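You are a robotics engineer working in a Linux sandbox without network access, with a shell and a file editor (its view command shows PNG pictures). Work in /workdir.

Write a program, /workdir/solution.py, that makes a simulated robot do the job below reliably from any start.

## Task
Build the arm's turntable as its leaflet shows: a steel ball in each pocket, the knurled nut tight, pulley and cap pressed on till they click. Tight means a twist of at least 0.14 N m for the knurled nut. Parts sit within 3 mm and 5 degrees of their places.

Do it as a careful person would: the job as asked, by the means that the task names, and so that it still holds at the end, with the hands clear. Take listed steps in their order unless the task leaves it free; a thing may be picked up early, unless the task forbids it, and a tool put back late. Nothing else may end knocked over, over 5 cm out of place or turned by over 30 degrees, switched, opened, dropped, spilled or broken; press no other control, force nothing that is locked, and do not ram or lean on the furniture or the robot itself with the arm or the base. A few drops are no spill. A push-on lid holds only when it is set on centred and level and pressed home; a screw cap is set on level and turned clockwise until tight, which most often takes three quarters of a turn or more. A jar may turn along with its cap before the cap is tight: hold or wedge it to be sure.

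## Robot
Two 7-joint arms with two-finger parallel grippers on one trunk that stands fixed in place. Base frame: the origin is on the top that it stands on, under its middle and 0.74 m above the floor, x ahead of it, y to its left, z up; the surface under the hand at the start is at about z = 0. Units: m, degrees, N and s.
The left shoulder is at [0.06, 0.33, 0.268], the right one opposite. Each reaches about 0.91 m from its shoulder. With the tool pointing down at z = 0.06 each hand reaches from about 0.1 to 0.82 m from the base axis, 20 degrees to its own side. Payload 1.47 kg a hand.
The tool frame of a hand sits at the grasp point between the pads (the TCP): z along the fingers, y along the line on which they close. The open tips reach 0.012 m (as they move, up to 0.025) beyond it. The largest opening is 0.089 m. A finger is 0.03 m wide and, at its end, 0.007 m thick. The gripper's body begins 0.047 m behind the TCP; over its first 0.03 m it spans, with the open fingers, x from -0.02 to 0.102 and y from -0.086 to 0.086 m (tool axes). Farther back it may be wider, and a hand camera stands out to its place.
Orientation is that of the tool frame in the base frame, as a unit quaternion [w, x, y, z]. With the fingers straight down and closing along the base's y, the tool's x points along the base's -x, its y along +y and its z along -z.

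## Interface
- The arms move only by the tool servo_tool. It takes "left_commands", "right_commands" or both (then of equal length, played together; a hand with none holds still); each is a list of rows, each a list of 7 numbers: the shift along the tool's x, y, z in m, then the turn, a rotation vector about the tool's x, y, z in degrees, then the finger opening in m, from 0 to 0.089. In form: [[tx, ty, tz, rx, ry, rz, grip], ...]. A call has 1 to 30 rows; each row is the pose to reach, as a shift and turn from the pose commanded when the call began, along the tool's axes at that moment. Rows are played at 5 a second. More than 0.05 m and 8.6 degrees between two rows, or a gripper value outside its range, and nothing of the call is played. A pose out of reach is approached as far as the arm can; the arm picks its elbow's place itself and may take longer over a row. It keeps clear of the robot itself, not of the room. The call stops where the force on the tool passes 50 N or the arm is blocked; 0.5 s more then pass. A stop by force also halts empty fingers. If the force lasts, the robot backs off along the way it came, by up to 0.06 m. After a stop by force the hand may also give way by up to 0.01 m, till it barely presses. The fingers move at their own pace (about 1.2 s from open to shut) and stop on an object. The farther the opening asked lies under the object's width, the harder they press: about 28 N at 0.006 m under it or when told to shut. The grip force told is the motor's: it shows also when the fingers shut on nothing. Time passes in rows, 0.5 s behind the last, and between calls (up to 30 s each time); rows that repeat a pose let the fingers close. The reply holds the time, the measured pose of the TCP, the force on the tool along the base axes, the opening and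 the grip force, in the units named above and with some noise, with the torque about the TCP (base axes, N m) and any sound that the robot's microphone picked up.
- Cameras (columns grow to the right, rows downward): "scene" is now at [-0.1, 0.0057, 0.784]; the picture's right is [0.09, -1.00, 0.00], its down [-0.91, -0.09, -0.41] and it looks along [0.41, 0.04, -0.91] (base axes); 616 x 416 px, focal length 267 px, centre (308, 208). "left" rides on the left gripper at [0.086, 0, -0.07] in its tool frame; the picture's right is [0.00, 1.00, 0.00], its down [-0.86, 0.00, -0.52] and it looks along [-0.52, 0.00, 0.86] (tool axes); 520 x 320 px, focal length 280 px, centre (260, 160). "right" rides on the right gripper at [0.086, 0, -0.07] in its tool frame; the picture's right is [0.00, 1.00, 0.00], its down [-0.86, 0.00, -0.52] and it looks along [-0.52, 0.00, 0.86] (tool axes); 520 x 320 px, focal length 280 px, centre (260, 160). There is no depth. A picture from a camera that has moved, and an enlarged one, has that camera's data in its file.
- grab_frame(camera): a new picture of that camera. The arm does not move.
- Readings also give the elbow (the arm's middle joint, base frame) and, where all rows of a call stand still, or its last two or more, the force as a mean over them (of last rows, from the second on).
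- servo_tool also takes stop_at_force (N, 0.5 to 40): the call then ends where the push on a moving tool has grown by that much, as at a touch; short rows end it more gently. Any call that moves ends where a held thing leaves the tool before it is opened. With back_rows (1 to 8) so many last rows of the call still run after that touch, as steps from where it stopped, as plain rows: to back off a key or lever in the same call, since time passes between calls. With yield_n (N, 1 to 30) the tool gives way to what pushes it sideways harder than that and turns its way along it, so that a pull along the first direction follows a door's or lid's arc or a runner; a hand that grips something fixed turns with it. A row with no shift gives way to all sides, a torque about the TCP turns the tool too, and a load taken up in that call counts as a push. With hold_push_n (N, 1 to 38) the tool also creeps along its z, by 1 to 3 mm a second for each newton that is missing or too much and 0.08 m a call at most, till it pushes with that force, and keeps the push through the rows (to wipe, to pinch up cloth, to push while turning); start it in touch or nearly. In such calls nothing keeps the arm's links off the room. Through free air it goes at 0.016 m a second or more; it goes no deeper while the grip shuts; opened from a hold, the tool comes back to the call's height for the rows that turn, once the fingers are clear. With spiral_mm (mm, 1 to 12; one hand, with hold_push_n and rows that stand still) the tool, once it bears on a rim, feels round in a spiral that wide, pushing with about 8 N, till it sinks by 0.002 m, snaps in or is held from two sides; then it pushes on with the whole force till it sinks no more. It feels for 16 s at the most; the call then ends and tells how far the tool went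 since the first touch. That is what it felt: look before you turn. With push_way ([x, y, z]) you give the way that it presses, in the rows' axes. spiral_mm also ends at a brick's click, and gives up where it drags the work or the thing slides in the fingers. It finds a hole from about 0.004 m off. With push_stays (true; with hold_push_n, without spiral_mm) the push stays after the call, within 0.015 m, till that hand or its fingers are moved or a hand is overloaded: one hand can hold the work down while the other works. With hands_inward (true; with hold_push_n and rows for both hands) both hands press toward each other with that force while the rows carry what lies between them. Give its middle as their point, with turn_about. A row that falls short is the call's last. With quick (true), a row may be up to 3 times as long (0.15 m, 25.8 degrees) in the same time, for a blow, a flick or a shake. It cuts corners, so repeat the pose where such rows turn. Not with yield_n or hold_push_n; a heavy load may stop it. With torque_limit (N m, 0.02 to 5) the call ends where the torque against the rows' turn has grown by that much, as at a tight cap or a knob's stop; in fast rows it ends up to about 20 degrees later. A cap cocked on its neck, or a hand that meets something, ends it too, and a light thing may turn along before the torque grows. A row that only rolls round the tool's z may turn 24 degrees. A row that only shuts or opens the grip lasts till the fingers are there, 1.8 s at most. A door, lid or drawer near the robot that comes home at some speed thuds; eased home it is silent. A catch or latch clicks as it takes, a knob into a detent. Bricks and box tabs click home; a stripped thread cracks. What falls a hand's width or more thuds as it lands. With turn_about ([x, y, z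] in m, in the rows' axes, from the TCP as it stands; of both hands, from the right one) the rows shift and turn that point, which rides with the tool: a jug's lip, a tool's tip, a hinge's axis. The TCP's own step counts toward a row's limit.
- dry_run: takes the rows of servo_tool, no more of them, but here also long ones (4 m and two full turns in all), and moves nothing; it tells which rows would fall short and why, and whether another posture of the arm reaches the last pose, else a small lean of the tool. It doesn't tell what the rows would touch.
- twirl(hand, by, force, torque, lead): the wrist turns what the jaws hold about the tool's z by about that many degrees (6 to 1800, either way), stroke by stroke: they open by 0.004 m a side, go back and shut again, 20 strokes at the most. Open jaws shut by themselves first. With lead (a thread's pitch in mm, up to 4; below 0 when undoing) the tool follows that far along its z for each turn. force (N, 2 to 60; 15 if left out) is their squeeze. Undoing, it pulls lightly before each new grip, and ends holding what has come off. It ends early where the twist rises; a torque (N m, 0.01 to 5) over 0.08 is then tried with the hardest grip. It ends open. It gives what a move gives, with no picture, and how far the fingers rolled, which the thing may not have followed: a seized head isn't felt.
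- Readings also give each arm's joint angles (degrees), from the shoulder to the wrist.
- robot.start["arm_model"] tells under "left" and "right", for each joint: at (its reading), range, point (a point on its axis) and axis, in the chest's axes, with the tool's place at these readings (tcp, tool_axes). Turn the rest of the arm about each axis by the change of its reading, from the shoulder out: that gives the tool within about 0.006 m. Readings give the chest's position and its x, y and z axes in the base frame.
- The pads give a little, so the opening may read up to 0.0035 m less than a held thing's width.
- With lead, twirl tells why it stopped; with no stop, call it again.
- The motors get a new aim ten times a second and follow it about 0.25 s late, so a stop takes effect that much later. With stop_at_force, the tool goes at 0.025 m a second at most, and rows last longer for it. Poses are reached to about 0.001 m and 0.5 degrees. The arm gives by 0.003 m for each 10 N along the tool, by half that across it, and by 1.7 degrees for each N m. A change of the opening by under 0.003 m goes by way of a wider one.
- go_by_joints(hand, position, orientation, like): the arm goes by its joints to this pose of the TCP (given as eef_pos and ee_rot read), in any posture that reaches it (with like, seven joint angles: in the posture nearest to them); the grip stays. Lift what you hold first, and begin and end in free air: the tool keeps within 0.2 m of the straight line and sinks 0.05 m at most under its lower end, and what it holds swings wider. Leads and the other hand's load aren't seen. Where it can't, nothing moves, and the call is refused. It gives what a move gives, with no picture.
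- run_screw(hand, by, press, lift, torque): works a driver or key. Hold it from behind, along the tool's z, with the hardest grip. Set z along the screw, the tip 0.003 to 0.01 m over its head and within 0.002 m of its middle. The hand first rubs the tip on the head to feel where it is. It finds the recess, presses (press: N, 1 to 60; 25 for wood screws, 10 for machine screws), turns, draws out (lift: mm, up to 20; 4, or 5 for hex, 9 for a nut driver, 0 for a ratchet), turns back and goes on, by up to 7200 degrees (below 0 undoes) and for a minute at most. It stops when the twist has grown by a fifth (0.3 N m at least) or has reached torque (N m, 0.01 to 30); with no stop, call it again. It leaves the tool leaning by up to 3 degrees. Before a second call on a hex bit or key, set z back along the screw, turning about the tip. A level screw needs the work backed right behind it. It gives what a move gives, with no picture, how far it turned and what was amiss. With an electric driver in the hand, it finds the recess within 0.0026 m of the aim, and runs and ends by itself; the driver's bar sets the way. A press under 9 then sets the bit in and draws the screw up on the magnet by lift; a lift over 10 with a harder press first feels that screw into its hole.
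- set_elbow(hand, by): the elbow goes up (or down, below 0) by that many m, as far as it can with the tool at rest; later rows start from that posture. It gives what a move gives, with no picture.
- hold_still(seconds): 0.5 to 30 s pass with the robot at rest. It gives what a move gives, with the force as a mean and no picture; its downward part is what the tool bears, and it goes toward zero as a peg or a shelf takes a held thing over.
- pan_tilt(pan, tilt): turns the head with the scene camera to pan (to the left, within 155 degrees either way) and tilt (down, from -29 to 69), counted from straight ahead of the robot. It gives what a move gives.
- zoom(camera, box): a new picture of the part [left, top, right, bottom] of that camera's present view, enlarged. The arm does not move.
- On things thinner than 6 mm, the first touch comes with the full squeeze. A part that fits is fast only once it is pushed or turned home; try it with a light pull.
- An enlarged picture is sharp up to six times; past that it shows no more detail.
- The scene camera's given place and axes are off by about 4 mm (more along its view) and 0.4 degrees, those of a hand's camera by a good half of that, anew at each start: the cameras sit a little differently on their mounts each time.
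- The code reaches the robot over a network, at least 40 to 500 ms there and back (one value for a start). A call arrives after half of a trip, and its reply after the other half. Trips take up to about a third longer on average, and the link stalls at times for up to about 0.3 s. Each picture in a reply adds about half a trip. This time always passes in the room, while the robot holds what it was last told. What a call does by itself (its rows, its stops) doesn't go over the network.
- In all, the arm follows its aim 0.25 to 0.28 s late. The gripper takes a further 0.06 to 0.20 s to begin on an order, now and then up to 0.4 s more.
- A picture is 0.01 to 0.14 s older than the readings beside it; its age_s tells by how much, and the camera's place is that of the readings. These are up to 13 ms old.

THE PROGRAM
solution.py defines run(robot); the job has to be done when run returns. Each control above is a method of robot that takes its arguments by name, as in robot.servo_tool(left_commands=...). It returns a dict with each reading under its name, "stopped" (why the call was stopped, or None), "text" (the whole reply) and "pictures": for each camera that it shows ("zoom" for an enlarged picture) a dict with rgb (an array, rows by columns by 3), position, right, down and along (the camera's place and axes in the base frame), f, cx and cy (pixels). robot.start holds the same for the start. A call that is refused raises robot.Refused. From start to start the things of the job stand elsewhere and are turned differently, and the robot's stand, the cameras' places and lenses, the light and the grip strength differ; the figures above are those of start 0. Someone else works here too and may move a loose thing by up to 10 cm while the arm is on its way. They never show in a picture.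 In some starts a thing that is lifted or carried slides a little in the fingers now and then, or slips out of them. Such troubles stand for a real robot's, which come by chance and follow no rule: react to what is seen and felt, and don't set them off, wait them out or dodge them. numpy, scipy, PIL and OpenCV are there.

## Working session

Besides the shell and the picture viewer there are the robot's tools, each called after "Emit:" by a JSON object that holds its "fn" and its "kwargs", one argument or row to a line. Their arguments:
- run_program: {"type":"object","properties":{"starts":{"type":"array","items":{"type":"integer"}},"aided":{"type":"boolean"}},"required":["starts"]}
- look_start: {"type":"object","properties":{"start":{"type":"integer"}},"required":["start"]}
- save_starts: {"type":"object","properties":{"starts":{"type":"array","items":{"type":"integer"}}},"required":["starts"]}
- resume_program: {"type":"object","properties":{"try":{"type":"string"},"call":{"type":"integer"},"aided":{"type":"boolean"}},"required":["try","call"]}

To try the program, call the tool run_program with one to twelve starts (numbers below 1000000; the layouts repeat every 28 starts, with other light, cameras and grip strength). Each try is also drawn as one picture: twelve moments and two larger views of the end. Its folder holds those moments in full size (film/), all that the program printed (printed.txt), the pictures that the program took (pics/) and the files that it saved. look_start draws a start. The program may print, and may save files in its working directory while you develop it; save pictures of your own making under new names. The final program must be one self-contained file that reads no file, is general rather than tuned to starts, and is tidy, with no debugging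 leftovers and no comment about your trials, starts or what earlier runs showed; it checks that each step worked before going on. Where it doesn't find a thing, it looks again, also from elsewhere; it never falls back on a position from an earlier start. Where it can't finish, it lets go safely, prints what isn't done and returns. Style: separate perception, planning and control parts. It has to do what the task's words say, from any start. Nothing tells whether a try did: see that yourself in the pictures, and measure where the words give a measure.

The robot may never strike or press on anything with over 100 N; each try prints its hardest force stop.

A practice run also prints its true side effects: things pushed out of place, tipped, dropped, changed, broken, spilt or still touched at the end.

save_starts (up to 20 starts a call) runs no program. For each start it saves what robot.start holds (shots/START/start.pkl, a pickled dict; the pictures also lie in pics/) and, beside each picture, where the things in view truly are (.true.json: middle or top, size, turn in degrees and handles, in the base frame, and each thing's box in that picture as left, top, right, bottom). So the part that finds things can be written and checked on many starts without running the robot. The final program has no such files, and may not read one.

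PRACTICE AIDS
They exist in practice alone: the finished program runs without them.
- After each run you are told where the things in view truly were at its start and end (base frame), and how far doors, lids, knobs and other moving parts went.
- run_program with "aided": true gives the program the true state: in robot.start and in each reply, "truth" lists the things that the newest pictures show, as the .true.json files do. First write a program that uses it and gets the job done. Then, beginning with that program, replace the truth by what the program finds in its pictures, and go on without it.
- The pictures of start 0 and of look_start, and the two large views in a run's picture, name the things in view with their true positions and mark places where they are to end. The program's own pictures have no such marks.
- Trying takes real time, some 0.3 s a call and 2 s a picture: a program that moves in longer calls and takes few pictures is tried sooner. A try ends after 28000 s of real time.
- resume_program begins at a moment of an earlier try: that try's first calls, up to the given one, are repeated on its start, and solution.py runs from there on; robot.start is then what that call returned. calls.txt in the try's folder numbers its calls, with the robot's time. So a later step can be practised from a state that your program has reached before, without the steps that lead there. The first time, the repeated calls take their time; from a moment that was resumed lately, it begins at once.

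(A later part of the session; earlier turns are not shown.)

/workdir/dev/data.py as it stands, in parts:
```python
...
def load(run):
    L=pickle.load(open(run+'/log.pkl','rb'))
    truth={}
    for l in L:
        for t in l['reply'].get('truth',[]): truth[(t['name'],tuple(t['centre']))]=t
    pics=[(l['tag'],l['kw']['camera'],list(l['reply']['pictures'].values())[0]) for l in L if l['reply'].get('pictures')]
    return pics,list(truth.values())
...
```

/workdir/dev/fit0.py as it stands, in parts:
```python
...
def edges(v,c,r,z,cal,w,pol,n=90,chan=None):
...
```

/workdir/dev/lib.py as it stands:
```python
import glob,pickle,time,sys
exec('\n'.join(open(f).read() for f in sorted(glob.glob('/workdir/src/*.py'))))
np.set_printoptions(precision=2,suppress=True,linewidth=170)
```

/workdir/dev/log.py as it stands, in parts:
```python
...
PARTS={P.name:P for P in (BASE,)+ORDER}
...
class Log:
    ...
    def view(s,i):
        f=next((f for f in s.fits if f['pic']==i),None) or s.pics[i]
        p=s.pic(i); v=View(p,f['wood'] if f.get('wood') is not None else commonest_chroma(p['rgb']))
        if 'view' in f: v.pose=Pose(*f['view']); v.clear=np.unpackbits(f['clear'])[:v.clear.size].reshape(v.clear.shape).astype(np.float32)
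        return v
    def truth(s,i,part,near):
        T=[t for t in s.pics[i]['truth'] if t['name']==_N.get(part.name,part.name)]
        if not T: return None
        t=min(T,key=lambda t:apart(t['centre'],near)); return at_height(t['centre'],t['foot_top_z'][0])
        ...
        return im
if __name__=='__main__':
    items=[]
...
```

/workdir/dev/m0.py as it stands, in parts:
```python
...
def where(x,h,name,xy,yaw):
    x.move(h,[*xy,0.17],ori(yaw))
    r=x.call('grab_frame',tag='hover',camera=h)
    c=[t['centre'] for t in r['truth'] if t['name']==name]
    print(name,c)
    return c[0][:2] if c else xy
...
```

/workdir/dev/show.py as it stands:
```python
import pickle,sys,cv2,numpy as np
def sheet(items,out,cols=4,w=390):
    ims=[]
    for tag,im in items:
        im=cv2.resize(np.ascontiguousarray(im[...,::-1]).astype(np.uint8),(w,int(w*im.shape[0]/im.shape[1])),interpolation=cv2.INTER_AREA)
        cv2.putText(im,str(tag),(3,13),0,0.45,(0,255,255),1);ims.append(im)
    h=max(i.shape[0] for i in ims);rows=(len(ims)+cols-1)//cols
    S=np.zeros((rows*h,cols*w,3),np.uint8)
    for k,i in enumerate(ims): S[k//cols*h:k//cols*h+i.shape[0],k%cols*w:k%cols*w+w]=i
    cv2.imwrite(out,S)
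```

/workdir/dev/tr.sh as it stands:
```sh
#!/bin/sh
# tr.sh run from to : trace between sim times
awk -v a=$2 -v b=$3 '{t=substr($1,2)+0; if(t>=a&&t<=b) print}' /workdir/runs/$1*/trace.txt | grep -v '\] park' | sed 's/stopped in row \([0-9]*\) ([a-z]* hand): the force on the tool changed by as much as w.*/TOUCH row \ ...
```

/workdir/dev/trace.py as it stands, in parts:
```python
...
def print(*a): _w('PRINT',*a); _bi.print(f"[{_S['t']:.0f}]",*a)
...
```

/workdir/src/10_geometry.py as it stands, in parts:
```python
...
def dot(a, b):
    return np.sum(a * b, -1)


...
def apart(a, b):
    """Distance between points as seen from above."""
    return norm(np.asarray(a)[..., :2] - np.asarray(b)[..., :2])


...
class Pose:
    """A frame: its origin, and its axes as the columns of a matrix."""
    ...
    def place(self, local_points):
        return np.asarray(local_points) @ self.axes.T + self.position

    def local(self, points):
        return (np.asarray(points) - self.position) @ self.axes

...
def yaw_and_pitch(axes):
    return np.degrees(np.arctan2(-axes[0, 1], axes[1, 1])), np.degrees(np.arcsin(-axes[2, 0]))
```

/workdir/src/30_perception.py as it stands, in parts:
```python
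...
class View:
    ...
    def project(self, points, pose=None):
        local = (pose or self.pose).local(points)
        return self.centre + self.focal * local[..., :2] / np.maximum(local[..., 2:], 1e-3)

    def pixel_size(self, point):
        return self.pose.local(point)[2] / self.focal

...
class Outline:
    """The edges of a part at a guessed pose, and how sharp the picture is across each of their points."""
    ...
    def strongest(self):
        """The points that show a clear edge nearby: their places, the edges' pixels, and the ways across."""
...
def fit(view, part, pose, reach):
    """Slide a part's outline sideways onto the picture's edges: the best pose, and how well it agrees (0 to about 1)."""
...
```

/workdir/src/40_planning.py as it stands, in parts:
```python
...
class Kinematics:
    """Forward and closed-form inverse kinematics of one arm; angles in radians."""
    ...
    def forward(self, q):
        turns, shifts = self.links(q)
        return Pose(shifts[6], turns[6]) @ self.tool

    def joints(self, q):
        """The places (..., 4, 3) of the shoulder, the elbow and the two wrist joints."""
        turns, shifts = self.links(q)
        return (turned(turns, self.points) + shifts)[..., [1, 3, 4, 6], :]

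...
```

```bash
cd /workdir && grep -E 'REFUSED|dry|real' runs/021_start0/trace.txt | cut -c1-600 | head -8; dev/tr.sh 021 470 745 175| grep -vE 'go_by|plan_grasp| pic '
```

```text
[289s c143] REFUSED go_by_joints it found no way there; nothing moved {'hand': 'left', 'position': [0.045487371788455716, -0.15172567304957846, 0.14024654224687372], 'orientation': [2.055498006753724e-05, -0.2588200718785089, 0.9659255508664637, 1.2394153424556808e-05], 'like': [24.44318411365875, 24.962616697640676, 72.42696884008645, 120.58984310179596, -29.35296323345032, 55.17269707337782, -37.0000000000004]} {'left': [64.6, 10.4, 6.5, 104.1, -20.5, 69.3, -69.9], 'right': [-13.2, -39.7, -11.0, 130.3, -7.1, 89.1, -141.6]}
[416s c202]   dry left hand would fall short: row 4 (row 4: the arm is stretched; short by 0.041 m and 0.0 degrees; another posture of the arm reaches the last pose)
[441s c212] REFUSED go_by_joints it found no way there; nothing moved {'hand': 'left', 'position': [0.045487371788455716, -0.15172567304957846, 0.14024654224687372], 'orientation': [2.055498006753724e-05, -0.2588200718785089, 0.9659255508664637, 1.2394153424556808e-05], 'like': [24.44318411365875, 24.962616697640676, 72.42696884008645, 120.58984310179596, -29.35296323345032, 55.17269707337782, -37.0000000000004]} {'left': [65.1, -8.8, 7.5, 131.7, -26.1, 63.6, -73.2], 'right': [-13.2, -39.7, -11.1, 130.3, -7.2, 89.1, -141.5]}
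[470s c225]   dry right hand would fall short: row 19, 20, 21, 22, 23, 24, 25 (row 19: joint 2, 7 at its end (1 is at the shoulder); short by 0.002 m and 105.0 degrees; another posture of the arm reaches the last pose)
[470s c226]   dry right hand would fall short: row 19, 20, 21, 22, 23, 24, 25 (row 19: joint 2, 7 at its end (1 is at the shoulder); short by 0.006 m and 116.0 degrees; another posture of the arm reaches the last pose)
[470s c227]   dry right hand would fall short: row 19, 20, 21, 22, 23, 24, 25 (row 19: joint 1, 7 at its end (1 is at the shoulder); short by 0.003 m and 113.0 degrees; another posture of the arm reaches the last pose)
[1116s c493] REFUSED go_by_joints it found no way there; nothing moved {'hand': 'right', 'position': [0.3245348095294254, 0.2064175388142277, 0.23943250744364253], 'orientation': [0.04994568890275578, 0.9159593653463749, -0.37944867962241696, 0.12059257326676255], 'like': [70.84667323266815, 30.76563680219253, -2.4786077233111365, 73.10109430794394, -12.560576480590067, 82.450496091061, 115.99999999999919]} {'left': [-112.7, -67.1, 38.7, 126.2, 38.0, 110.6, 159.6], 'right': [27.6, 0.4, -22.6, 114.5, 0.1, 65.3, 140.2]}
[1120s c495] REFUSED go_by_joints it found no way there; nothing moved {'hand': 'right', 'position': [0.3320013457265638, 0.34973359908279933, 0.23943348380995877], 'orientation': [-0.06525775749172304, 0.8586379743397813, 0.49568442576270944, 0.11304514215622616], 'like': [66.62046140702058, 45.25582522498907, 4.320613915154669, 54.10292185854465, -5.979757852203303, 65.97868777610347, 10.999999999999469]} {'left': [-112.7, -67.1, 38.7, 126.2, 38.0, 110.6, 159.6], 'right': [44.9, 9.9, 0.8, 91.8, -7.7, 71.6, 83.2]}
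[470s c224]   servo r 4  [45.9,-151,65.3] [60,-21] F [0,0.4,-0.8] o 19 27.9 
[470s c224] fit_ball right
[470s c225]   dry right hand would fall short: row 19,20,21,22,23,24,25 (row 19: joint 2,7 at its end (1 is at the shoulder); short by 0.002 m and 105 degrees; another posture
[470s c226]   dry right hand would fall short: row 19,20,21,22,23,24,25 (row 19: joint 2,7 at its end (1 is at the shoulder); short by 0.006 m and 116 degrees; another posture
[470s c227]   dry right hand would fall short: row 19,20,21,22,23,24,25 (row 19: joint 1,7 at its end (1 is at the shoulder); short by 0.003 m and 113 degrees; another posture
[475s c228]   servo r 3  [46.2,-150.7,134.5] [60,-21] F [-0.2,0.3,-0.1] o 19 27.9 
[484s c232]   servo r 4  [181.8,21.1,105.3] [-165,-0] F [0.3,-0.3,-1.2] o 19 28.8 
[484s c233]   fit ball cage at [225.7,31.9,16] shift [0.3,-0.3] support 1.4 err[0.7,-0.1,0] z0.016 tilt0
[484s c233]   count_balls (11.5,'ooooo.oooo')
[486s c234]   servo r 2  [182.1,22.8,74.8] [-165,-0] F [0.1,0.4,-0.2] o 19 27.6 
[489s c235]   servo r 6 {'stop_at_force': 3} [181.3,24,53.7] [-165,-0] F [-1.1,1.2,-0.6] o 19 27.7 
[490s c236]   servo r 1  [181.2,23.8,53.2] [-165,-0] F [1,0.7,-0.5] o 26.6 0.1 
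[492s c237]   servo r 6  [180.3,24.1,139.3] [-165,-0] F [-0.5,-0.2,0.1] o 26.6 0 
[492s c238]   fit ball cage at [225.8,32.1,16] shift [0.3,0] support 1.48 err[0.8,0.1,0] z0.016 tilt0
[492s c238]   count_balls (11.2,'oooooooooo')
[492s c238] pick_up right platter
[503s c240]   servo r 1  [373.6,302.3,145.6] [-120,0] F [0.3,-0.3,0.4] o 54.4 0 
[503s c241]   detect [('platter',379,309,1)]
[503s c241]   fit platter at [378.3,308.6,0] shift [-0.2,-0.6] support 1.49 err[0.3,-0.4,0] z0 tilt0
[507s c242]   servo r 4  [374.8,300.3,75] [-120,0] F [0.4,0.5,0.5] o 54.4 0.1 
[507s c243]   fit platter at [378,308.5,0] shift [-0.3,-0.2] support 1.14 err[-0,-0.5,0] z0 tilt0
[507s c243]   triangulate [378.5,309.2,1.4] err[0.5,0.2,1.4] z0 tilt0
[511s c245]   servo r 11 {'stop_at_force': 3} [373.9,302.2,35.2] [-120,0] F [-0.7,0,-0.3] o 54.4 0 
[513s c246]   servo r 1  [374,302.1,35.2] [-120,0] F [0.2,-1.1,0.1] o 44 27.3 
[513s c247]   fit platter at [378,308.1,-0.4] shift [0,0] support 1.35 err[0,-0.9,-0.4] z0 tilt0
[513s c247]   inspect_grip ([7.4,0,22],'was',[7.4,0,22])
[516s c248]   servo r 4  [373.9,302.3,70.1] [-120,0] F [0,-0.1,-3.1] o 44 27.7 
[516s c248] fit_on_spindle right
[521s c250]   servo r 19  [364.4,24.2,140.9] [-90,-0] F [0,-0.4,-3.8] o 44 27.4 
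[521s c251]   fit ball cage at [225.5,31.3,16] shift [-0.2,-0.8] support 0.77 err[0.5,-0.7,0] z0.016 tilt0
[524s c252]   servo r 5  [222.4,24.2,140.8] [-90,-0] F [-0.3,0.8,-3.6] o 44 28.1 
[524s c253]   fit platter at [223.1,31.4,105.4] shift [0.2,-0.1] support 1.13 err[0.1,-0.6,0.4] z0.105 tilt0
[524s c253]   inspect_grip ([7.2,-0.1,22],'was',[7.4,0,22])
[524s c253] lower right   
[530s c254]   servo r 19 {'stop_at_force': 8} [225,24,70.3] [-90,-0] F [-1.7,-0.8,-2.8] o 44 27.5 TOUCH row 19
[532s c255]   servo r 1  [225.9,25,70.1] [-90,-0] F [-0.3,0,-0.5] o 50.6 0 
[534s c256]   servo r 6  [226.6,26,159.8] [-90,-0] F [-0.3,0.4,-1] o 50.6 0.2 
[534s c256] check_seated right platter
[534s c257]   fit platter at [224.5,33.1,35] shift [-1.1,1.3] support 0.82 err[-0.5,1.1,0] z0.035 tilt0
[534s c257] pick_up right pulley
[541s c259]   servo r 1  [344,167.3,136.4] [-105,-0] F [0.2,-1,0.1] o 69 0 
[541s c260]   detect [('pulley',344,168,0.99)]
[541s c260]   fit pulley at [344.2,166.9,0] shift [0.2,-0.8] support 0.8 err[0.2,-0.1,0] z0 tilt0
[544s c261]   servo r 4  [343.4,165.8,66.5] [-105,-0] F [-0.1,-0.3,1.1] o 69 0.1 
[544s c262]   fit pulley at [344.4,166.9,0] shift [0.2,0] support 0.83 err[0.4,-0.1,0] z0 tilt0
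[544s c262]   triangulate [344.3,166.9,-0.2] err[0.3,-0.1,-0.2] z0 tilt0
[549s c264]   servo r 11 {'stop_at_force': 3} [344.3,168.1,25.3] [-105,-0] F [-0.2,-0.1,-0.5] o 69 0 
[551s c265]   servo r 1  [344.2,168.3,25.8] [-105,0] F [-0.4,0.7,0.1] o 58.4 27.7 
[551s c266]   fit pulley at [343.9,166.1,-0.2] shift [0.9,-0.1] support 0.79 err[-0.1,-0.9,-0.2] z0 tilt0
[551s c266]   inspect_grip ([-2.2,-0.1,19.7],'was',[-1.3,-0,19.7])
[553s c267]   servo r 4  [343.3,167.8,60.6] [-105,0] F [-0.4,0.3,-0.7] o 58.4 27.3 
[553s c267] fit_on_spindle right
[558s c269]   servo r 15  [225.6,33.2,132] [-135,-0] F [-0.3,0.3,0] o 58.4 26.1 
[558s c270]   fit platter at [224.6,31.2,35] shift [-1,-0.5] support 1.21 err[-0.4,-0.8,0] z0.035 tilt0
[560s c271]   servo r 2  [225.7,33.3,131.9] [-135,-0] F [-0.5,-0.3,0] o 58.4 26.7 
[560s c272]   fit pulley at [224.7,31.7,106] shift [0.1,0.1] support 0.89 err[-0.3,-1.3,-0] z0.106 tilt0
[560s c272]   inspect_grip ([-2.3,0,19.7],'was',[-2.2,-0.1,19.7])
[560s c272] lower right   
[566s c273]   servo r 17 {'stop_at_force': 8} [226.2,33,68.7] [-135,0] F [-0.4,-0.5,0.7] o 58.4 25.7 heard: snap TOUCH row 17
[568s c274]   servo r 1  [227.1,33,68.5] [-135,0] F [0.2,0.3,0.6] o 66.2 0 
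[570s c275]   servo r 6  [227,32.7,149] [-135,-0] F [0,0,-0.6] o 66.2 0 
[570s c275] check_seated right pulley
[570s c276]   fit pulley at [225.3,31.8,43] shift [0.2,0.3] support 0.78 err[0.3,-0.2,0] z0.043 tilt0
[570s c276] pick_up right bearing
[577s c278]   servo r 1  [439.6,-3.2,139.2] [-45,0] F [-0.7,0.7,0] o 42.3 0.1 
[577s c279]   detect [('bearing',440,-6,1)]
[577s c279]   fit bearing at [439.3,-5.4,0] shift [-0.2,0.4] support 0.76 err[0.3,-0.4,0] z0 tilt0
[582s c281]   servo r 4  [439.7,-5,69.1] [-30,0] F [-0.3,0.3,-0.3] o 42.3 0 
[582s c282]   fit bearing at [439.6,-5.3,0] shift [0.3,0.1] support 1.33 err[0.6,-0.3,0] z0 tilt0
[582s c282]   triangulate [439,-4.9,1.2] err[-0,0.1,1.2] z0 tilt0
[586s c284]   servo r 10 {'stop_at_force': 3} [438.1,-5.1,27.8] [-30,0] F [0.6,-0.6,-0.8] o 42.3 0.1 
[588s c285]   servo r 1  [438.2,-5.2,27.8] [-30,0] F [-0.3,0.6,0.5] o 31.6 27.2 
[588s c286]   fit bearing at [439.5,-5.3,0.1] shift [0.3,0] support 1.2 err[0.5,-0.3,0.1] z0 tilt0
[588s c286]   inspect_grip ([-0.9,0,23.4],'was',[-0.6,0,23.4])
[591s c287]   servo r 4  [438.7,-5.1,62.8] [-30,-0] F [-0.5,-0.5,0.9] o 24.8 0 stopped in row 4 (right hand): the held thing left the tool; the commanded pose is now the measu
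[591s c287] PRINT bearing: the right hand did not get there (stopped in row 4 (right hand): the held thing left the tool; the commanded pose is now the measured one)
[591s c287] recover
[593s c288]   servo r 1  [438.7,-5.1,62.7] [-30,-0] F [-0.7,-0.1,-0.9] o 31.9 0.1 
[594s c289]   servo r 3  [439.5,-4.3,112.7] [-30,0] F [-0.4,-0.1,-0.6] o 31.9 0 
[594s c289] look_again 
[596s c290]   servo r 2  [439.5,-3.9,135] [-30,0] F [-0.8,-0.4,0] o 31.9 0.1 
[597s c292]   detect [('bearing',436,-6,1),('ring',325,-103,0.98),('ring',306,-148,0.82),('ring',300,-135,0.82)]
[597s c292] pick_up right bearing
[603s c294]   servo r 1  [435.8,-5.3,139.2] [-15,0] F [0,0,0.2] o 42.1 0.1 
[603s c295]   detect [('bearing',436,-6,1)]
[603s c295]   fit bearing at [436.5,-5.5,0] shift [0.2,0.2] support 0.75 err[0.5,0.5,0] z0 tilt0
[607s c297]   servo r 4  [436.5,-5.4,66.9] [-0,0] F [-1,0.3,0.4] o 42.1 0.2 
[607s c298]   fit bearing at [436.8,-5.7,0] shift [0.3,-0.2] support 1.31 err[0.8,0.3,0] z0 tilt0
[607s c298]   triangulate [436.3,-5.6,0.7] err[0.3,0.4,0.7] z0 tilt0
[612s c300]   servo r 11 {'stop_at_force': 3} [435.8,-5.7,29.3] [-0,0] F [0.6,-0.3,0.8] o 42.1 0 
[614s c301]   servo r 1  [435.9,-5.6,29.3] [-0,0] F [0.3,0.4,-0.1] o 31.7 27.1 
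[614s c302]   fit bearing at [437.5,-5.3,-0.5] shift [0.8,-0.1] support 1.12 err[1.5,-0.3,-0.5] z0 tilt0
[614s c302]   inspect_grip ([-1.1,-0.1,25.2],'was',[-0.4,0,25.2])
[617s c303]   servo r 4  [436.5,-4.7,63.8] [-0,0] F [-0.5,0.8,0] o 31.7 27.8 
[617s c303] fit_on_spindle right
[623s c305]   servo r 19  [224.2,31.6,138.1] [-75,-0] F [0.3,-0.3,-0.8] o 31.7 26.7 
[623s c306]   fit platter at [226.2,30.7,35] shift [1.1,-0.8] support 0.89 err[1.2,-1.3,0] z0.035 tilt0
[625s c307]   servo r 2  [225.3,31.6,136.8] [-75,-0] F [-0.5,-1.2,-0.7] o 31.7 27.3 
[625s c308]   fit bearing at [225.1,33,107.1] shift [-2.6,0] support 1.17 err[0.1,2,2.1] z0.105 tilt0
[625s c308]   inspect_grip ([1.5,-0.1,25.2],'was',[-1.1,-0.1,25.2])
[625s c308] PRINT bearing: it slid in the fingers
[625s c308] recover
[627s c309]   servo r 2  [225.1,31.7,149.2] [-75,-0] F [-0.2,-0.1,-0.8] o 31.7 26.8 
[627s c309] set_down right
[631s c312]   servo r 10  [124.4,81.7,65] [-90,-0] F [-1.5,0.1,-0.7] o 31.7 26.8 
[634s c313]   servo r 10 {'stop_at_force': 3} [125.5,82,31.5] [-90,-0] F [-1,-1.1,1] o 31.7 27 TOUCH row 10
[636s c314]   servo r 1  [125.5,82.1,31.5] [-90,-0] F [-0.3,-1.1,-0.3] o 39 0 
[638s c315]   servo r 4  [125.2,82.4,81.9] [-90,-0] F [0.3,-0.1,-0.6] o 39 0 
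[638s c315] pick_up right bearing
[641s c316]   servo r 3  [125.1,82.2,135.3] [-90,-0] F [-0.7,-0.3,0.7] o 39 0.1 
[644s c318]   servo r 1  [124.8,80.9,139.5] [-75,-0] F [-0.3,-0.4,-0.9] o 41.6 0.1 
[644s c319]   detect [('bearing',126,82,0.99)]
[644s c319]   fit bearing at [125.6,82.1,0] shift [-0.4,0.4] support 0.68 err[0.6,0.1,0] z0 tilt0
[648s c320]   servo r 4  [125.4,82,68.7] [-75,-0] F [0.6,-0.8,-0.1] o 41.6 0.1 
[648s c321]   fit bearing at [125.7,81.8,0] shift [0.1,-0.3] support 1.27 err[0.7,-0.2,0] z0 tilt0
[648s c321]   triangulate [125.5,82.6,1.3] err[0.5,0.6,1.3] z0 tilt0
[652s c323]   servo r 11 {'stop_at_force': 3} [125.2,81.5,28.8] [-75,-0] F [-0.7,-0.2,0] o 41.6 0 
[654s c324]   servo r 1  [125.2,81.6,29] [-75,-0] F [-0.7,-0.1,-0.1] o 31.2 26.8 
[654s c325]   fit bearing at [125.5,81.7,0.1] shift [0.1,-0.1] support 1.2 err[0.5,-0.3,0.1] z0 tilt0
[654s c325]   inspect_grip ([-0,-0.1,24.6],'was',[0,0,24.6])
[656s c326]   servo r 4  [125.2,81.8,63.9] [-75,-0] F [0.9,0.6,-0.1] o 31.2 26.9 
[656s c326] fit_on_spindle right
[660s c328]   servo r 10  [225.6,30.4,134.4] [-60,-0] F [0,0,-1.1] o 31.2 27 
[660s c329]   fit platter at [226.2,31,35] shift [0,0.3] support 0.8 err[1.2,-1,0] z0.035 tilt0
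[662s c330]   servo r 2  [225.7,30.4,135.5] [-60,-0] F [0.6,-0.6,0.7] o 31.2 27.3 
[662s c331]   fit bearing at [225.8,30.4,106.4] shift [0,0] support 1.2 err[0.8,-0.6,0.4] z0.106 tilt0
[662s c331]   inspect_grip ([-0,-0.1,24.6],'was',[-0,-0.1,24.6])
[662s c331] lower right   
[667s c332]   servo r 13 {'stop_at_force': 8} [225.2,31.3,87.6] [-60,-0] F [-0.6,-0.5,0.1] o 31.2 26.8 TOUCH row 13
[668s c333]   servo r 1  [226.3,31.5,87.7] [-60,-0] F [-0.7,-0.6,0.3] o 38.9 0 
[670s c334]   servo r 5  [229,32.1,155] [-60,-0] F [0.2,0.2,0.4] o 38.9 0.1 
[670s c334] check_seated right bearing
[670s c335]   fit bearing at [225.3,31.7,57] shift [-0.9,0.8] support 1.03 err[0.3,-0.3,0] z0.057 tilt0
[670s c335] pick_up right spacer
[677s c337]   servo r 1  [386,-288.5,140.4] [-135,-0] F [-0.3,-0.5,0.6] o 28.8 0 
[677s c338]   detect [('spacer',388,-289,1)]
[677s c338]   fit spacer at [386.9,-289,0] shift [-0.6,-0.2] support 0.66 err[-0.1,0,0] z0 tilt0
[682s c340]   servo r 4  [385.5,-289.2,68.7] [-165,-0] F [-0.1,-0.3,-0.7] o 28.8 0 
[682s c341]   fit spacer at [387.1,-288.9,0] shift [0.2,0.1] support 1.19 err[0.1,0.1,0] z0 tilt0
[682s c341]   triangulate [386.8,-289,-0.5] err[-0.2,-0,-0.5] z0 tilt0
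[686s c343]   servo r 10 {'stop_at_force': 3} [387.3,-288.8,29.6] [-165,-0] F [-0.4,-0.2,0.8] o 28.8 0.1 
[688s c344]   servo r 1  [386.9,-288.8,29.4] [-165,0] F [0.1,0.2,0.1] o 18.9 28.2 
[688s c345]   fit spacer at [387,-288.9,0.2] shift [0.1,-0.1] support 0.8 err[-0,0.1,0.2] z0 tilt0
[688s c345]   inspect_grip ([-0.2,-0.1,23.4],'was',[-0.1,-0,23.4])
[690s c346]   servo r 4  [387.2,-288.8,64.1] [-165,0] F [1,-0.3,-0.1] o 18.9 27.9 
[690s c346] fit_on_spindle right
[697s c348]   servo r 23  [226.3,30.6,135.6] [-75,0] F [0.4,-0.4,-0.7] o 18.9 27.4 
[697s c349]   fit platter at [225.7,31,35] shift [-0.6,0.2] support 0.9 err[0.7,-1,0] z0.035 tilt0
[699s c350]   servo r 2  [226.4,30.4,135.6] [-75,0] F [0,-0.1,-0.4] o 18.9 28.2 
[699s c351]   fit spacer at [226.5,30.2,106.2] shift [-0.1,-0] support 0.91 err[0.5,0.2,0.2] z0.106 tilt0
[699s c351]   inspect_grip ([-0.1,-0.1,23.4],'was',[-0.2,-0.1,23.4])
[699s c351] lower right   
[702s c352]   servo r 11 {'stop_at_force': 8} [226.1,32.3,106.1] [-75,0] F [0.2,0.4,0.4] o 18.9 28.4 TOUCH row 10
[706s c353]   servo r 5 {'hold_push_n': 8,'spiral_mm': 2} [224.9,31.1,96.8] [-75,-0] F [-0.7,0.3,1.1] o 18.9 27.9 the right tool went since the first touch: [-0.0016,-0.0011,-
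[707s c354]   servo r 1 {'stop_at_force': 8} [225.2,32.1,96.7] [-75,0] F [-3.2,-1.1,4.9] o 18.9 27.8 
[709s c355]   servo r 1  [225.1,32,96.7] [-75,0] F [0,-0.1,0.7] o 25.4 0 
[710s c356]   servo r 4  [225.6,32,155.2] [-75,0] F [-0.2,1.1,0.4] o 25.4 0 
[710s c356] check_seated right spacer
[710s c357]   fit spacer at [225.4,31.7,67] shift [-0.6,0.7] support 0.67 err[0.4,-0.3,0] z0.067 tilt0
[710s c357] pick_up right washer
[718s c359]   servo r 1  [336.6,-118.2,127.7] [-150,30] F [0,-0.2,-0.7] o 31.9 0 
[718s c360]   detect [('washer',280,-153,0.98),('ring',241,-187,1),('ring',241,-103,1),('ring',241,-145,1),('ring',283,-187,1),('ring',283,-103,1),('ring',325,-103,1),('ring',
[718s c360]   fit washer at [285,-149.7,4] shift [0.8,1] support 0.68 err[-4,-2.7,-4] z0.008 tilt0
[723s c362]   servo r 4  [284.5,-149.7,67.2] [-165,-0] F [-0.7,-0.5,-0.1] o 31.9 0 
[723s c363]   fit washer at [286.8,-148.1,4] shift [1.8,1.6] support 0.99 err[-2.2,-1.1,-4] z0.008 tilt0
[723s c363]   triangulate [289,-147.4,7.7] err[-0,-0.4,-0.3] z0.008 tilt0
[725s c364]   servo r 2  [289.5,-147.5,71.1] [-165,-0] F [0,-0.6,-0.3] o 31.9 0 
[725s c365]   fit washer at [289.1,-147.4,7.7] shift [0,0.1] support 1.17 err[0.1,-0.4,-0.3] z0.008 tilt0
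[725s c365]   triangulate [289.1,-147.4,7.8] err[0.1,-0.4,-0.2] z0.008 tilt0
[729s c367]   servo r 11 {'stop_at_force': 3} [288.4,-147.3,31.7] [-165,-0] F [0.1,0.3,-0.7] o 31.9 0 
[732s c368]   servo r 1  [288.5,-147.2,32] [-165,-0] F [0.4,-0.4,0.7] o 25.7 27.6 
[732s c369]   fit washer at [288.6,-147.3,7.3] shift [0.8,-0.1] support 1.09 err[-0.4,-0.3,-0.7] z0.008 tilt0
[732s c369]   inspect_grip ([-0.3,-0.1,23.2],'was',[0.4,0,23.2])
[734s c370]   servo r 5  [287.2,-146.5,68.5] [-165,-0] F [-0.2,-0.7,0.8] o 25.7 27.3 
[734s c370] fit_on_spindle right
[739s c372]   servo r 14  [225.9,30.5,129.8] [-120,0] F [-0.8,0.7,-0.9] o 25.7 27.1 
[739s c373]   fit platter at [224.9,30.9,35] shift [-1,0] support 0.93 err[-0.1,-1.1,0] z0.035 tilt0
[741s c374]   servo r 2  [225.9,30.5,130.8] [-120,0] F [-0.9,0.3,-0.6] o 25.7 27.2 
[741s c375]   fit washer at [226,29.8,106.1] shift [0.1,0.1] support 1.07 err[-0,-1.2,-0.9] z0.107 tilt1
[741s c375]   inspect_grip ([-0.4,-0,23.2],'was',[-0.3,-0.1,23.2])
[741s c375] lower right   
[744s c376]   servo r 7 {'stop_at_force': 8} [225,31.3,104.2] [-120,-0] F [-0.6,-0.3,1] o 25.7 27.1 TOUCH row 7
```

```bash
cd /workdir && dev/tr.sh 021 745 985 260| grep -vE 'go_by|plan_grasp| pic |triang|detect' ; grep 'spiral' runs/021_start0/trace.txt | cut -c120-500; grep -E 'fit platter' -B1 runs/021_start0/trace.txt | grep pic | awk '{printf $4" "}'
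```

```text
[746s c377]   servo r 1  [226,31.3,104.2] [-120,-0] F [-0.3,-0.7,0.3] o 32.9 0.1 
[748s c378]   servo r 4  [226.1,30.3,153.8] [-120,-0] F [-0.6,0.4,-0.1] o 32.9 0.1 
[748s c378] check_seated right washer
[748s c379]   fit washer at [225.4,31.4,80] shift [-0,0.4] support 0.69 err[0.4,-0.6,0] z0.08 tilt0
[748s c379] pick_up right knurled nut
[754s c381]   servo r 1  [410.4,-234.3,139.2] [180,0] F [-0.4,-0.2,0.2] o 43.8 0.1 
[754s c382]   fit knurled nut at [410.9,-235,0] shift [-0.6,-0.2] support 0.71 err[-0.1,0,0] z0 tilt0
[757s c383]   servo r 4  [410.4,-236.6,69.8] [180,0] F [0.4,-0.1,0.3] o 43.8 0 
[757s c384]   fit knurled nut at [410.4,-234.8,0] shift [-0.5,0.2] support 0.95 err[-0.6,0.2,0] z0 tilt0
[761s c386]   servo r 11 {'stop_at_force': 3} [410.1,-234.3,29.1] [-180,-0] F [-0.2,-0.5,-0.5] o 43.8 0.1 
[763s c387]   servo r 1  [410.1,-234.4,29.2] [-180,-0] F [-0.4,0.9,0.6] o 32.9 27.2 
[763s c388]   fit knurled nut at [410,-234.3,-0.5] shift [0.6,-0.1] support 0.59 err[-1,-0.3,-0.5] z0 tilt0
[763s c388]   inspect_grip ([-0.5,-0.1,19.1],'was',[0.1,0,19.1])
[766s c389]   servo r 4  [411.1,-234.1,65.6] [-180,-0] F [0.1,0.8,0.2] o 32.9 27.1 
[766s c389] fit_on_spindle right
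[772s c391]   servo r 22  [224.6,31.9,134.2] [-105,0] F [-0.8,-0.3,-0.4] o 32.9 27 
[772s c392]   fit platter at [225.4,30.6,35] shift [0,-0.3] support 0.91 err[0.4,-1.4,0] z0.035 tilt0
[774s c393]   servo r 2  [224.6,31.8,134.2] [-105,0] F [0.5,-0.5,0.3] o 32.9 26.9 
[774s c394]   fit knurled nut at [224.9,31.2,104.5] shift [0.1,-0.1] support 0.91 err[-0.1,-0.8,-0.5] z0.105 tilt0
[774s c394]   inspect_grip ([-0.5,-0.1,19.1],'was',[-0.5,-0.1,19.1])
[774s c394] lower right   
[777s c395]   servo r 5 {'stop_at_force': 4} [224.6,31.2,120.7] [-105,0] F [0.3,1.1,0.2] o 32.9 27.4 TOUCH row 5
[830s c396]   twirl r 0 {'by': 720,'lead': 1.25,'torque': 0.2} [225,32.2,117.2] [-106,0] F [0.7,-0.1,0.4] o 49 0.1 fingers rolled: 720 strokes: 6
[883s c397]   twirl r 0 {'by': 720,'lead': 1.25,'torque': 0.2} [225.2,31.4,113.9] [-105,1] F [0.1,-0.1,0.6] o 49 0 fingers rolled: 720 strokes: 6
[932s c398]   twirl r 0 {'by': 720,'lead': 1.25,'torque': 0.2} [225.3,31.9,110.5] [-79,1] F [0.1,-0.2,0.6] o 49.8 0 fingers rolled: 557 strokes: 6 stopped: the twist at the wrist rose to the torque asked for
[934s c399]   servo r 4  [224.4,30.8,160.8] [-79,1] F [-0.4,-0.1,0] o 49.8 0 
[934s c399] check_seated right knurled nut
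[934s c400]   fit knurled nut at [225.2,31.3,84.5] shift [-0.3,0.5] support 1.14 err[0.2,-0.7,-0.5] z0.085 tilt0
[934s c400] pick_up right encoder cap
[941s c402]   servo r 1  [396.5,101.4,140.2] [-105,-0] F [-0.4,0.7,0] o 30.2 0 
[941s c403]   fit encoder cap at [396.9,100.8,0] shift [-0.6,-0.4] support 0.86 err[-0.1,-0.2,0] z0 tilt0
[944s c404]   servo r 4  [397.3,100.5,68.8] [-105,-0] F [0.1,-0.2,0.5] o 30.2 0.1 
[944s c405]   fit encoder cap at [397,100.9,0] shift [0.1,0.1] support 1.33 err[-0,-0.1,0] z0 tilt0
[948s c407]   servo r 10 {'stop_at_force': 3} [395.2,101,30.2] [-105,-0] F [-0.2,0.3,0] o 30.2 0.1 
[950s c408]   servo r 1  [395.5,101.3,30.6] [-105,-0] F [-1.1,-0.4,2] o 19.6 27.9 
[950s c409]   fit encoder cap at [396,100.9,-0.3] shift [0.1,-0.1] support 1.29 err[-0,-0.1,-0.3] z0 tilt0
[950s c409]   inspect_grip ([-0.2,-0.1,24.4],'was',[-0.2,0,24.4])
[953s c410]   servo r 4  [395.4,100.8,66.8] [-105,-0] F [0.3,0.3,-0.6] o 19.6 27.8 
[953s c410] fit_on_spindle right
[957s c412]   servo r 14  [226,31.7,150.8] [-120,-0] F [-0.9,0.8,0.2] o 19.6 27.8 
[957s c413]   fit platter at [224.8,31.1,35] shift [-0.7,0.3] support 0.89 err[-0.2,-0.9,0] z0.035 tilt0
[959s c414]   servo r 2  [224.9,31.3,151.6] [-120,-0] F [-0.1,-0.3,-0.2] o 19.6 27.5 
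[959s c415]   fit encoder cap at [225.3,31.5,120.9] shift [-0.1,-0] support 1.4 err[0.3,-0.5,-0.1] z0.121 tilt0
[959s c415]   inspect_grip ([-0.2,-0.1,24.4],'was',[-0.2,-0.1,24.4])
[959s c415] lower right   
[962s c416]   servo r 7 {'stop_at_force': 8} [224.9,31.3,130.3] [-120,-0] F [0.5,0.4,0] o 19.6 27.5 TOUCH row 7
[964s c417]   servo r 3 {'stop_at_force': 15} [224.8,31.7,130.7] [-120,-0] F [0.1,-0.6,-0.2] o 19.6 27.7 TOUCH row 3
[966s c418]   servo r 3 {'stop_at_force': 25} [225.1,32,127.8] [-120,-0] F [-3.6,-7.5,20.8] o 19.6 27.6 heard: snap
[967s c419]   servo r 1  [225,31.6,127.7] [-120,-0] F [0,1,0.7] o 26.9 0.1 
[969s c420]   servo r 4  [225.9,32,167.1] [-120,0] F [1,0.2,1] o 26.9 0.1 
[969s c420] PRINT encoder cap: the right hand did not get there (out of reach)
[969s c420] recover
[970s c421]   servo r 1  [225.9,32,166.9] [-120,0] F [-0.7,0.7,-0.2] o 33.6 0.1 
[970s c421] pick_up right encoder cap
[980s c423]   servo r 1  [247.9,371.6,134.1] [-105,-21] F [-0.4,0,-0.2] o 29.7 0 
[980s c424] PRINT encoder cap: it was not where it had been seen
[980s c424] recover
[982s c425]   servo r 1  [247.9,371.7,134.1] [-105,-21] F [-0.1,-0.7,0.5] o 36.8 0 
[982s c425] look_again 
[984s c427] look_again 
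[984s c427] survey
27.9 the right tool went since the first touch: [-0.0016, -0.0011, -0.0092] stopped in row 5 (right hand): it sank and bears again, or is held from two sides; the commanded pose is now the measured one
58 59 61 62 66 76 82 88 95 101 107 
```

```bash
cd /workdir && python3 dev/log.py 2 021: 62 66 76 95
```

```text
(no output)
```

View /workdir/m.png

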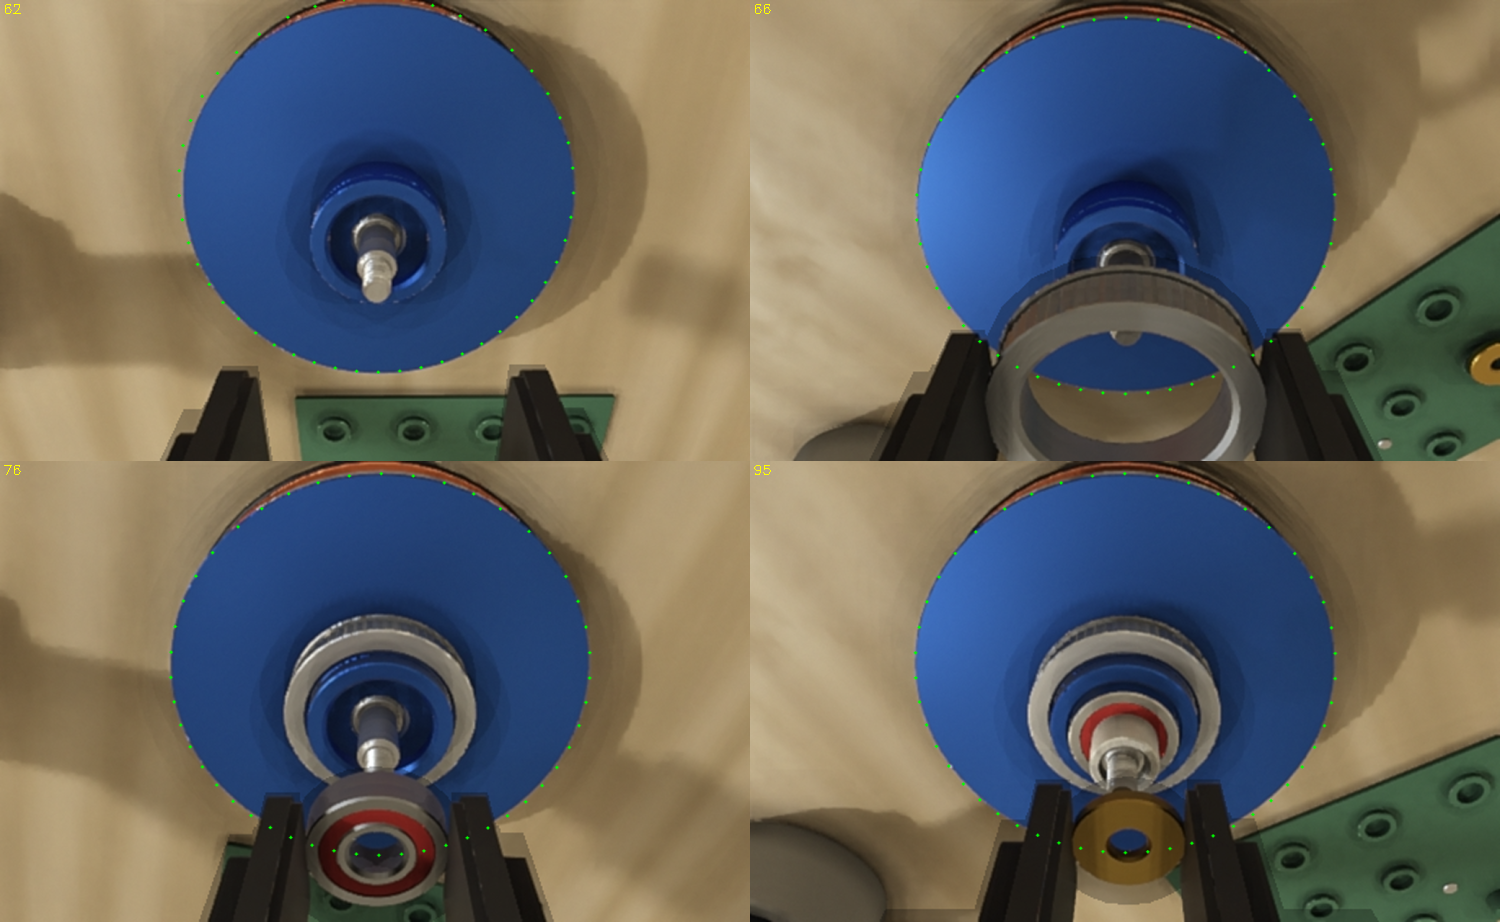

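```bash
cd /workdir && cat > dev/t_edges2.py <<'E'
# joint least squares of ring dims (r, z far, z near) and per-view xy, with truth prior
import sys; sys.path.insert(0,'dev')
from log import *
def solve(P,data):
    for it in range(3):
        E=[]
        for v,g,t in data:
            pose,s=fit(v,P,g,0.002);o=Outline(v,P,pose,0.001);pts,px,ac=o.strongest();loc=pose.local(pts)
            r=np.hypot(loc[:,0],loc[:,1]);k=np.abs(r[:,None]-P.edges[:,0]).argmin(1);near=np.abs(loc[:,2]-P.edges[k,2])<1e-6
            E.append((v,pose,loc[:,:2]/r[:,None],k,near,px,ac,t))
        n=len(P.edges)
        def res(x):
            e=P.edges+x[:3*n].reshape(n,3)/1000;same=P.edges[:,1]==P.edges[:,2];e[same,1]=e[same,2];out=[x[:3*n]*0.3]
            for i,(v,pose,d,k,near,px,ac,t) in enumerate(E):
                sh=x[3*n+2*i:3*n+2*i+2]/1000
                p=pose.place(np.column_stack([d*e[k,:1]+sh,np.where(near,e[k,2],e[k,1])]))
                out+=[dot(v.project(p)-px,ac)*v.pixel_size(pose.position)*1000*3,(pose.place([*sh,0])-t)[:2]*1000*4]
            return np.concatenate(out)
        x=least_squares(res,np.zeros(3*n+2*len(E)),loss='soft_l1',f_scale=0.7).x
        e=P.edges+x[:3*n].reshape(n,3)/1000;same=P.edges[:,1]==P.edges[:,2];e[same,1]=e[same,2];P=replace(P,edges=e)
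    print(P.name,len(data),np.round(e*1000,2).tolist())
if __name__=='__main__':
    Ls=[Log(r) for r in sys.argv[2:]]
    for name in sys.argv[1].split(','):
        P=[P for n,P in PARTS.items() if name in n][0];data=[]
        for L in Ls:
            for f in L.fits:
                if f['part']!=P.name: continue
                t=L.truth(f['pic'],P,f['pose'][0])
                if t is None or abs(t[2]-f['pose'][0][2])>0.0008 or apart(t,f['pose'][0])>0.003: continue
                data.append((L.view(f['pic']),Pose(*f['pose']),t))
        solve(P,data[:30])
E
python3 dev/t_edges2.py platter,cage,pulley,bearing,spacer,washer,nut,cap 021
```

```text
platter 12 [[67.47, 7.66, 9.4]]
ball cage 17 [[68.55, 5.38, 0.7]]
pulley 5 [[29.41, 14.37, 14.37], [22.99, 15.19, 15.19]]
bearing 11 [[15.98, 9.98, 9.98], [12.84, 10.47, 10.47], [8.88, 9.93, 9.93]]
spacer 5 [[9.51, 12.54, 0.52], [6.1, 12.02, 12.02]]
washer 3 [[13.01, 3.92, 3.92], [4.4, 3.54, 3.54]]
knurled nut 5 [[16.48, 14.44, 3.48], [5.04, 21.35, 21.35]]
encoder cap 4 [[9.86, 12.51, 0.64], [3.97, 13.81, 13.81]]
```

```bash
cd /workdir && python3 - <<'E'
import sys; sys.path.insert(0,'dev')
from lib import *
st=pickle.load(open('shots/0/start.pkl','rb'))
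K={h:Kinematics(st['arm_model'][h],np.array(st['chest position'])) for h in('left','right')}
for h,q in (('left',[-112.7,-67.1,38.7,126.2,38.0,110.6,159.6]),('left',[24.4,25,72.4,120.6,-29.4,55.2,-37]),('right',[-13.2,-39.7,-11.0,130.3,-7.1,89.1,-141.6]),('right',[70.8,30.8,-2.5,73.1,-12.6,82.5,116])):
    q=np.radians(q);p=K[h].forward(q);print(h,p.position,yaw_and_pitch(p.axes));print(K[h].joints(q))
print(np.degrees(K['left'].low),np.degrees(K['left'].high))
E
dev/tr.sh 021 1085 1122 200 | cut -c1-200
```

```text
left [0.3  0.47 0.35] (np.float64(59.69166562585049), np.float64(-0.0811094008799384))
[[0.06 0.33 0.27]
 [0.19 0.11 0.42]
 [0.29 0.4  0.6 ]
 [0.3  0.47 0.5 ]]
left [ 0.05 -0.15  0.14] (np.float64(30.036804950729685), np.float64(0.04056203425865305))
[[ 0.06  0.33  0.27]
 [ 0.17  0.23  0.53]
 [ 0.08 -0.08  0.39]
 [ 0.05 -0.15  0.29]]
right [ 0.3  -0.47  0.35] (np.float64(-59.96414203983813), np.float64(-0.11289701406849101))
[[ 0.06 -0.33  0.27]
 [-0.09 -0.31  0.53]
 [ 0.23 -0.44  0.6 ]
 [ 0.3  -0.47  0.5 ]]
right [0.33 0.21 0.24] (np.float64(134.92810368559222), np.float64(-15.081247258294274))
[[ 0.06 -0.33  0.27]
 [ 0.13 -0.15  0.49]
 [ 0.25  0.18  0.49]
 [ 0.3   0.23  0.38]]
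[-175. -116. -175.   -3. -175.  -95. -175.] [175. 118. 175. 181. 175. 178. 175.]
[1088s c483]   go_by l 0  [381.5,170.2,300.4] [82,-1] F [-0.4,0.6,0.5] o 33.1 0.1 
[1090s c484]   go_by l 0  [299.7,469.8,350.3] [60,0] F [-0.1,0.9,-0.1] o 33.1 0.1 
[1094s c485]   go_by r 0  [365.4,-328.1,239.7] [-165,-15] F [0.1,-0.8,0.8] o 36.8 0.1 
[1094s c486]   pic 140 {'camera': 'right','box': [35,0,482,275]}
[1094s c486]   detect [('ring',283,-186,0.98),('ring',333,-192,0.94)]
[1094s c486] look_again 
[1098s c487]   go_by r 0  [299.9,-470.3,350.2] [-60,-0] F [0.6,-0.8,-0.1] o 36.8 0 
[1105s c488]   go_by l 0  [559.2,246.7,239.2] [-75,-15] F [0.8,-0.7,0.5] o 33.1 0 
[1105s c489]   pic 141 {'camera': 'left','box': [36,0,485,276]}
[1105s c489]   detect []
[1105s c489] look_again 
[1110s c490]   go_by l 0  [299.7,469.8,349.8] [60,-0] F [-0.1,-0.3,-0.3] o 33.1 0 
[1116s c491]   go_by r 0  [531.2,-288.2,240.3] [45,-0] F [-0.4,0.2,0.3] o 36.8 0 
[1116s c492]   pic 142 {'camera': 'right','box': [36,0,485,276]}
[1116s c492]   detect []
[1116s c492] look_again 
[1116s c493] REFUSED go_by_joints it found no way there; nothing moved {'hand': 'right','position': [0.3245348095294254,0.2064175388142277,0.23943250744364253],'orientation': [0.04994568890275578,0.91
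[1116s c493] look_again 
[1120s c494]   go_by r 0  [470,49.1,319.5] [145,-8] F [-0.1,0.1,0.3] o 36.8 0 
[1120s c495] REFUSED go_by_joints it found no way there; nothing moved {'hand': 'right','position': [0.3320013457265638,0.34973359908279933,0.23943348380995877],'orientation': [-0.06525775749172304,0.
[1120s c495] look_again 
[1120s c495] survey
```

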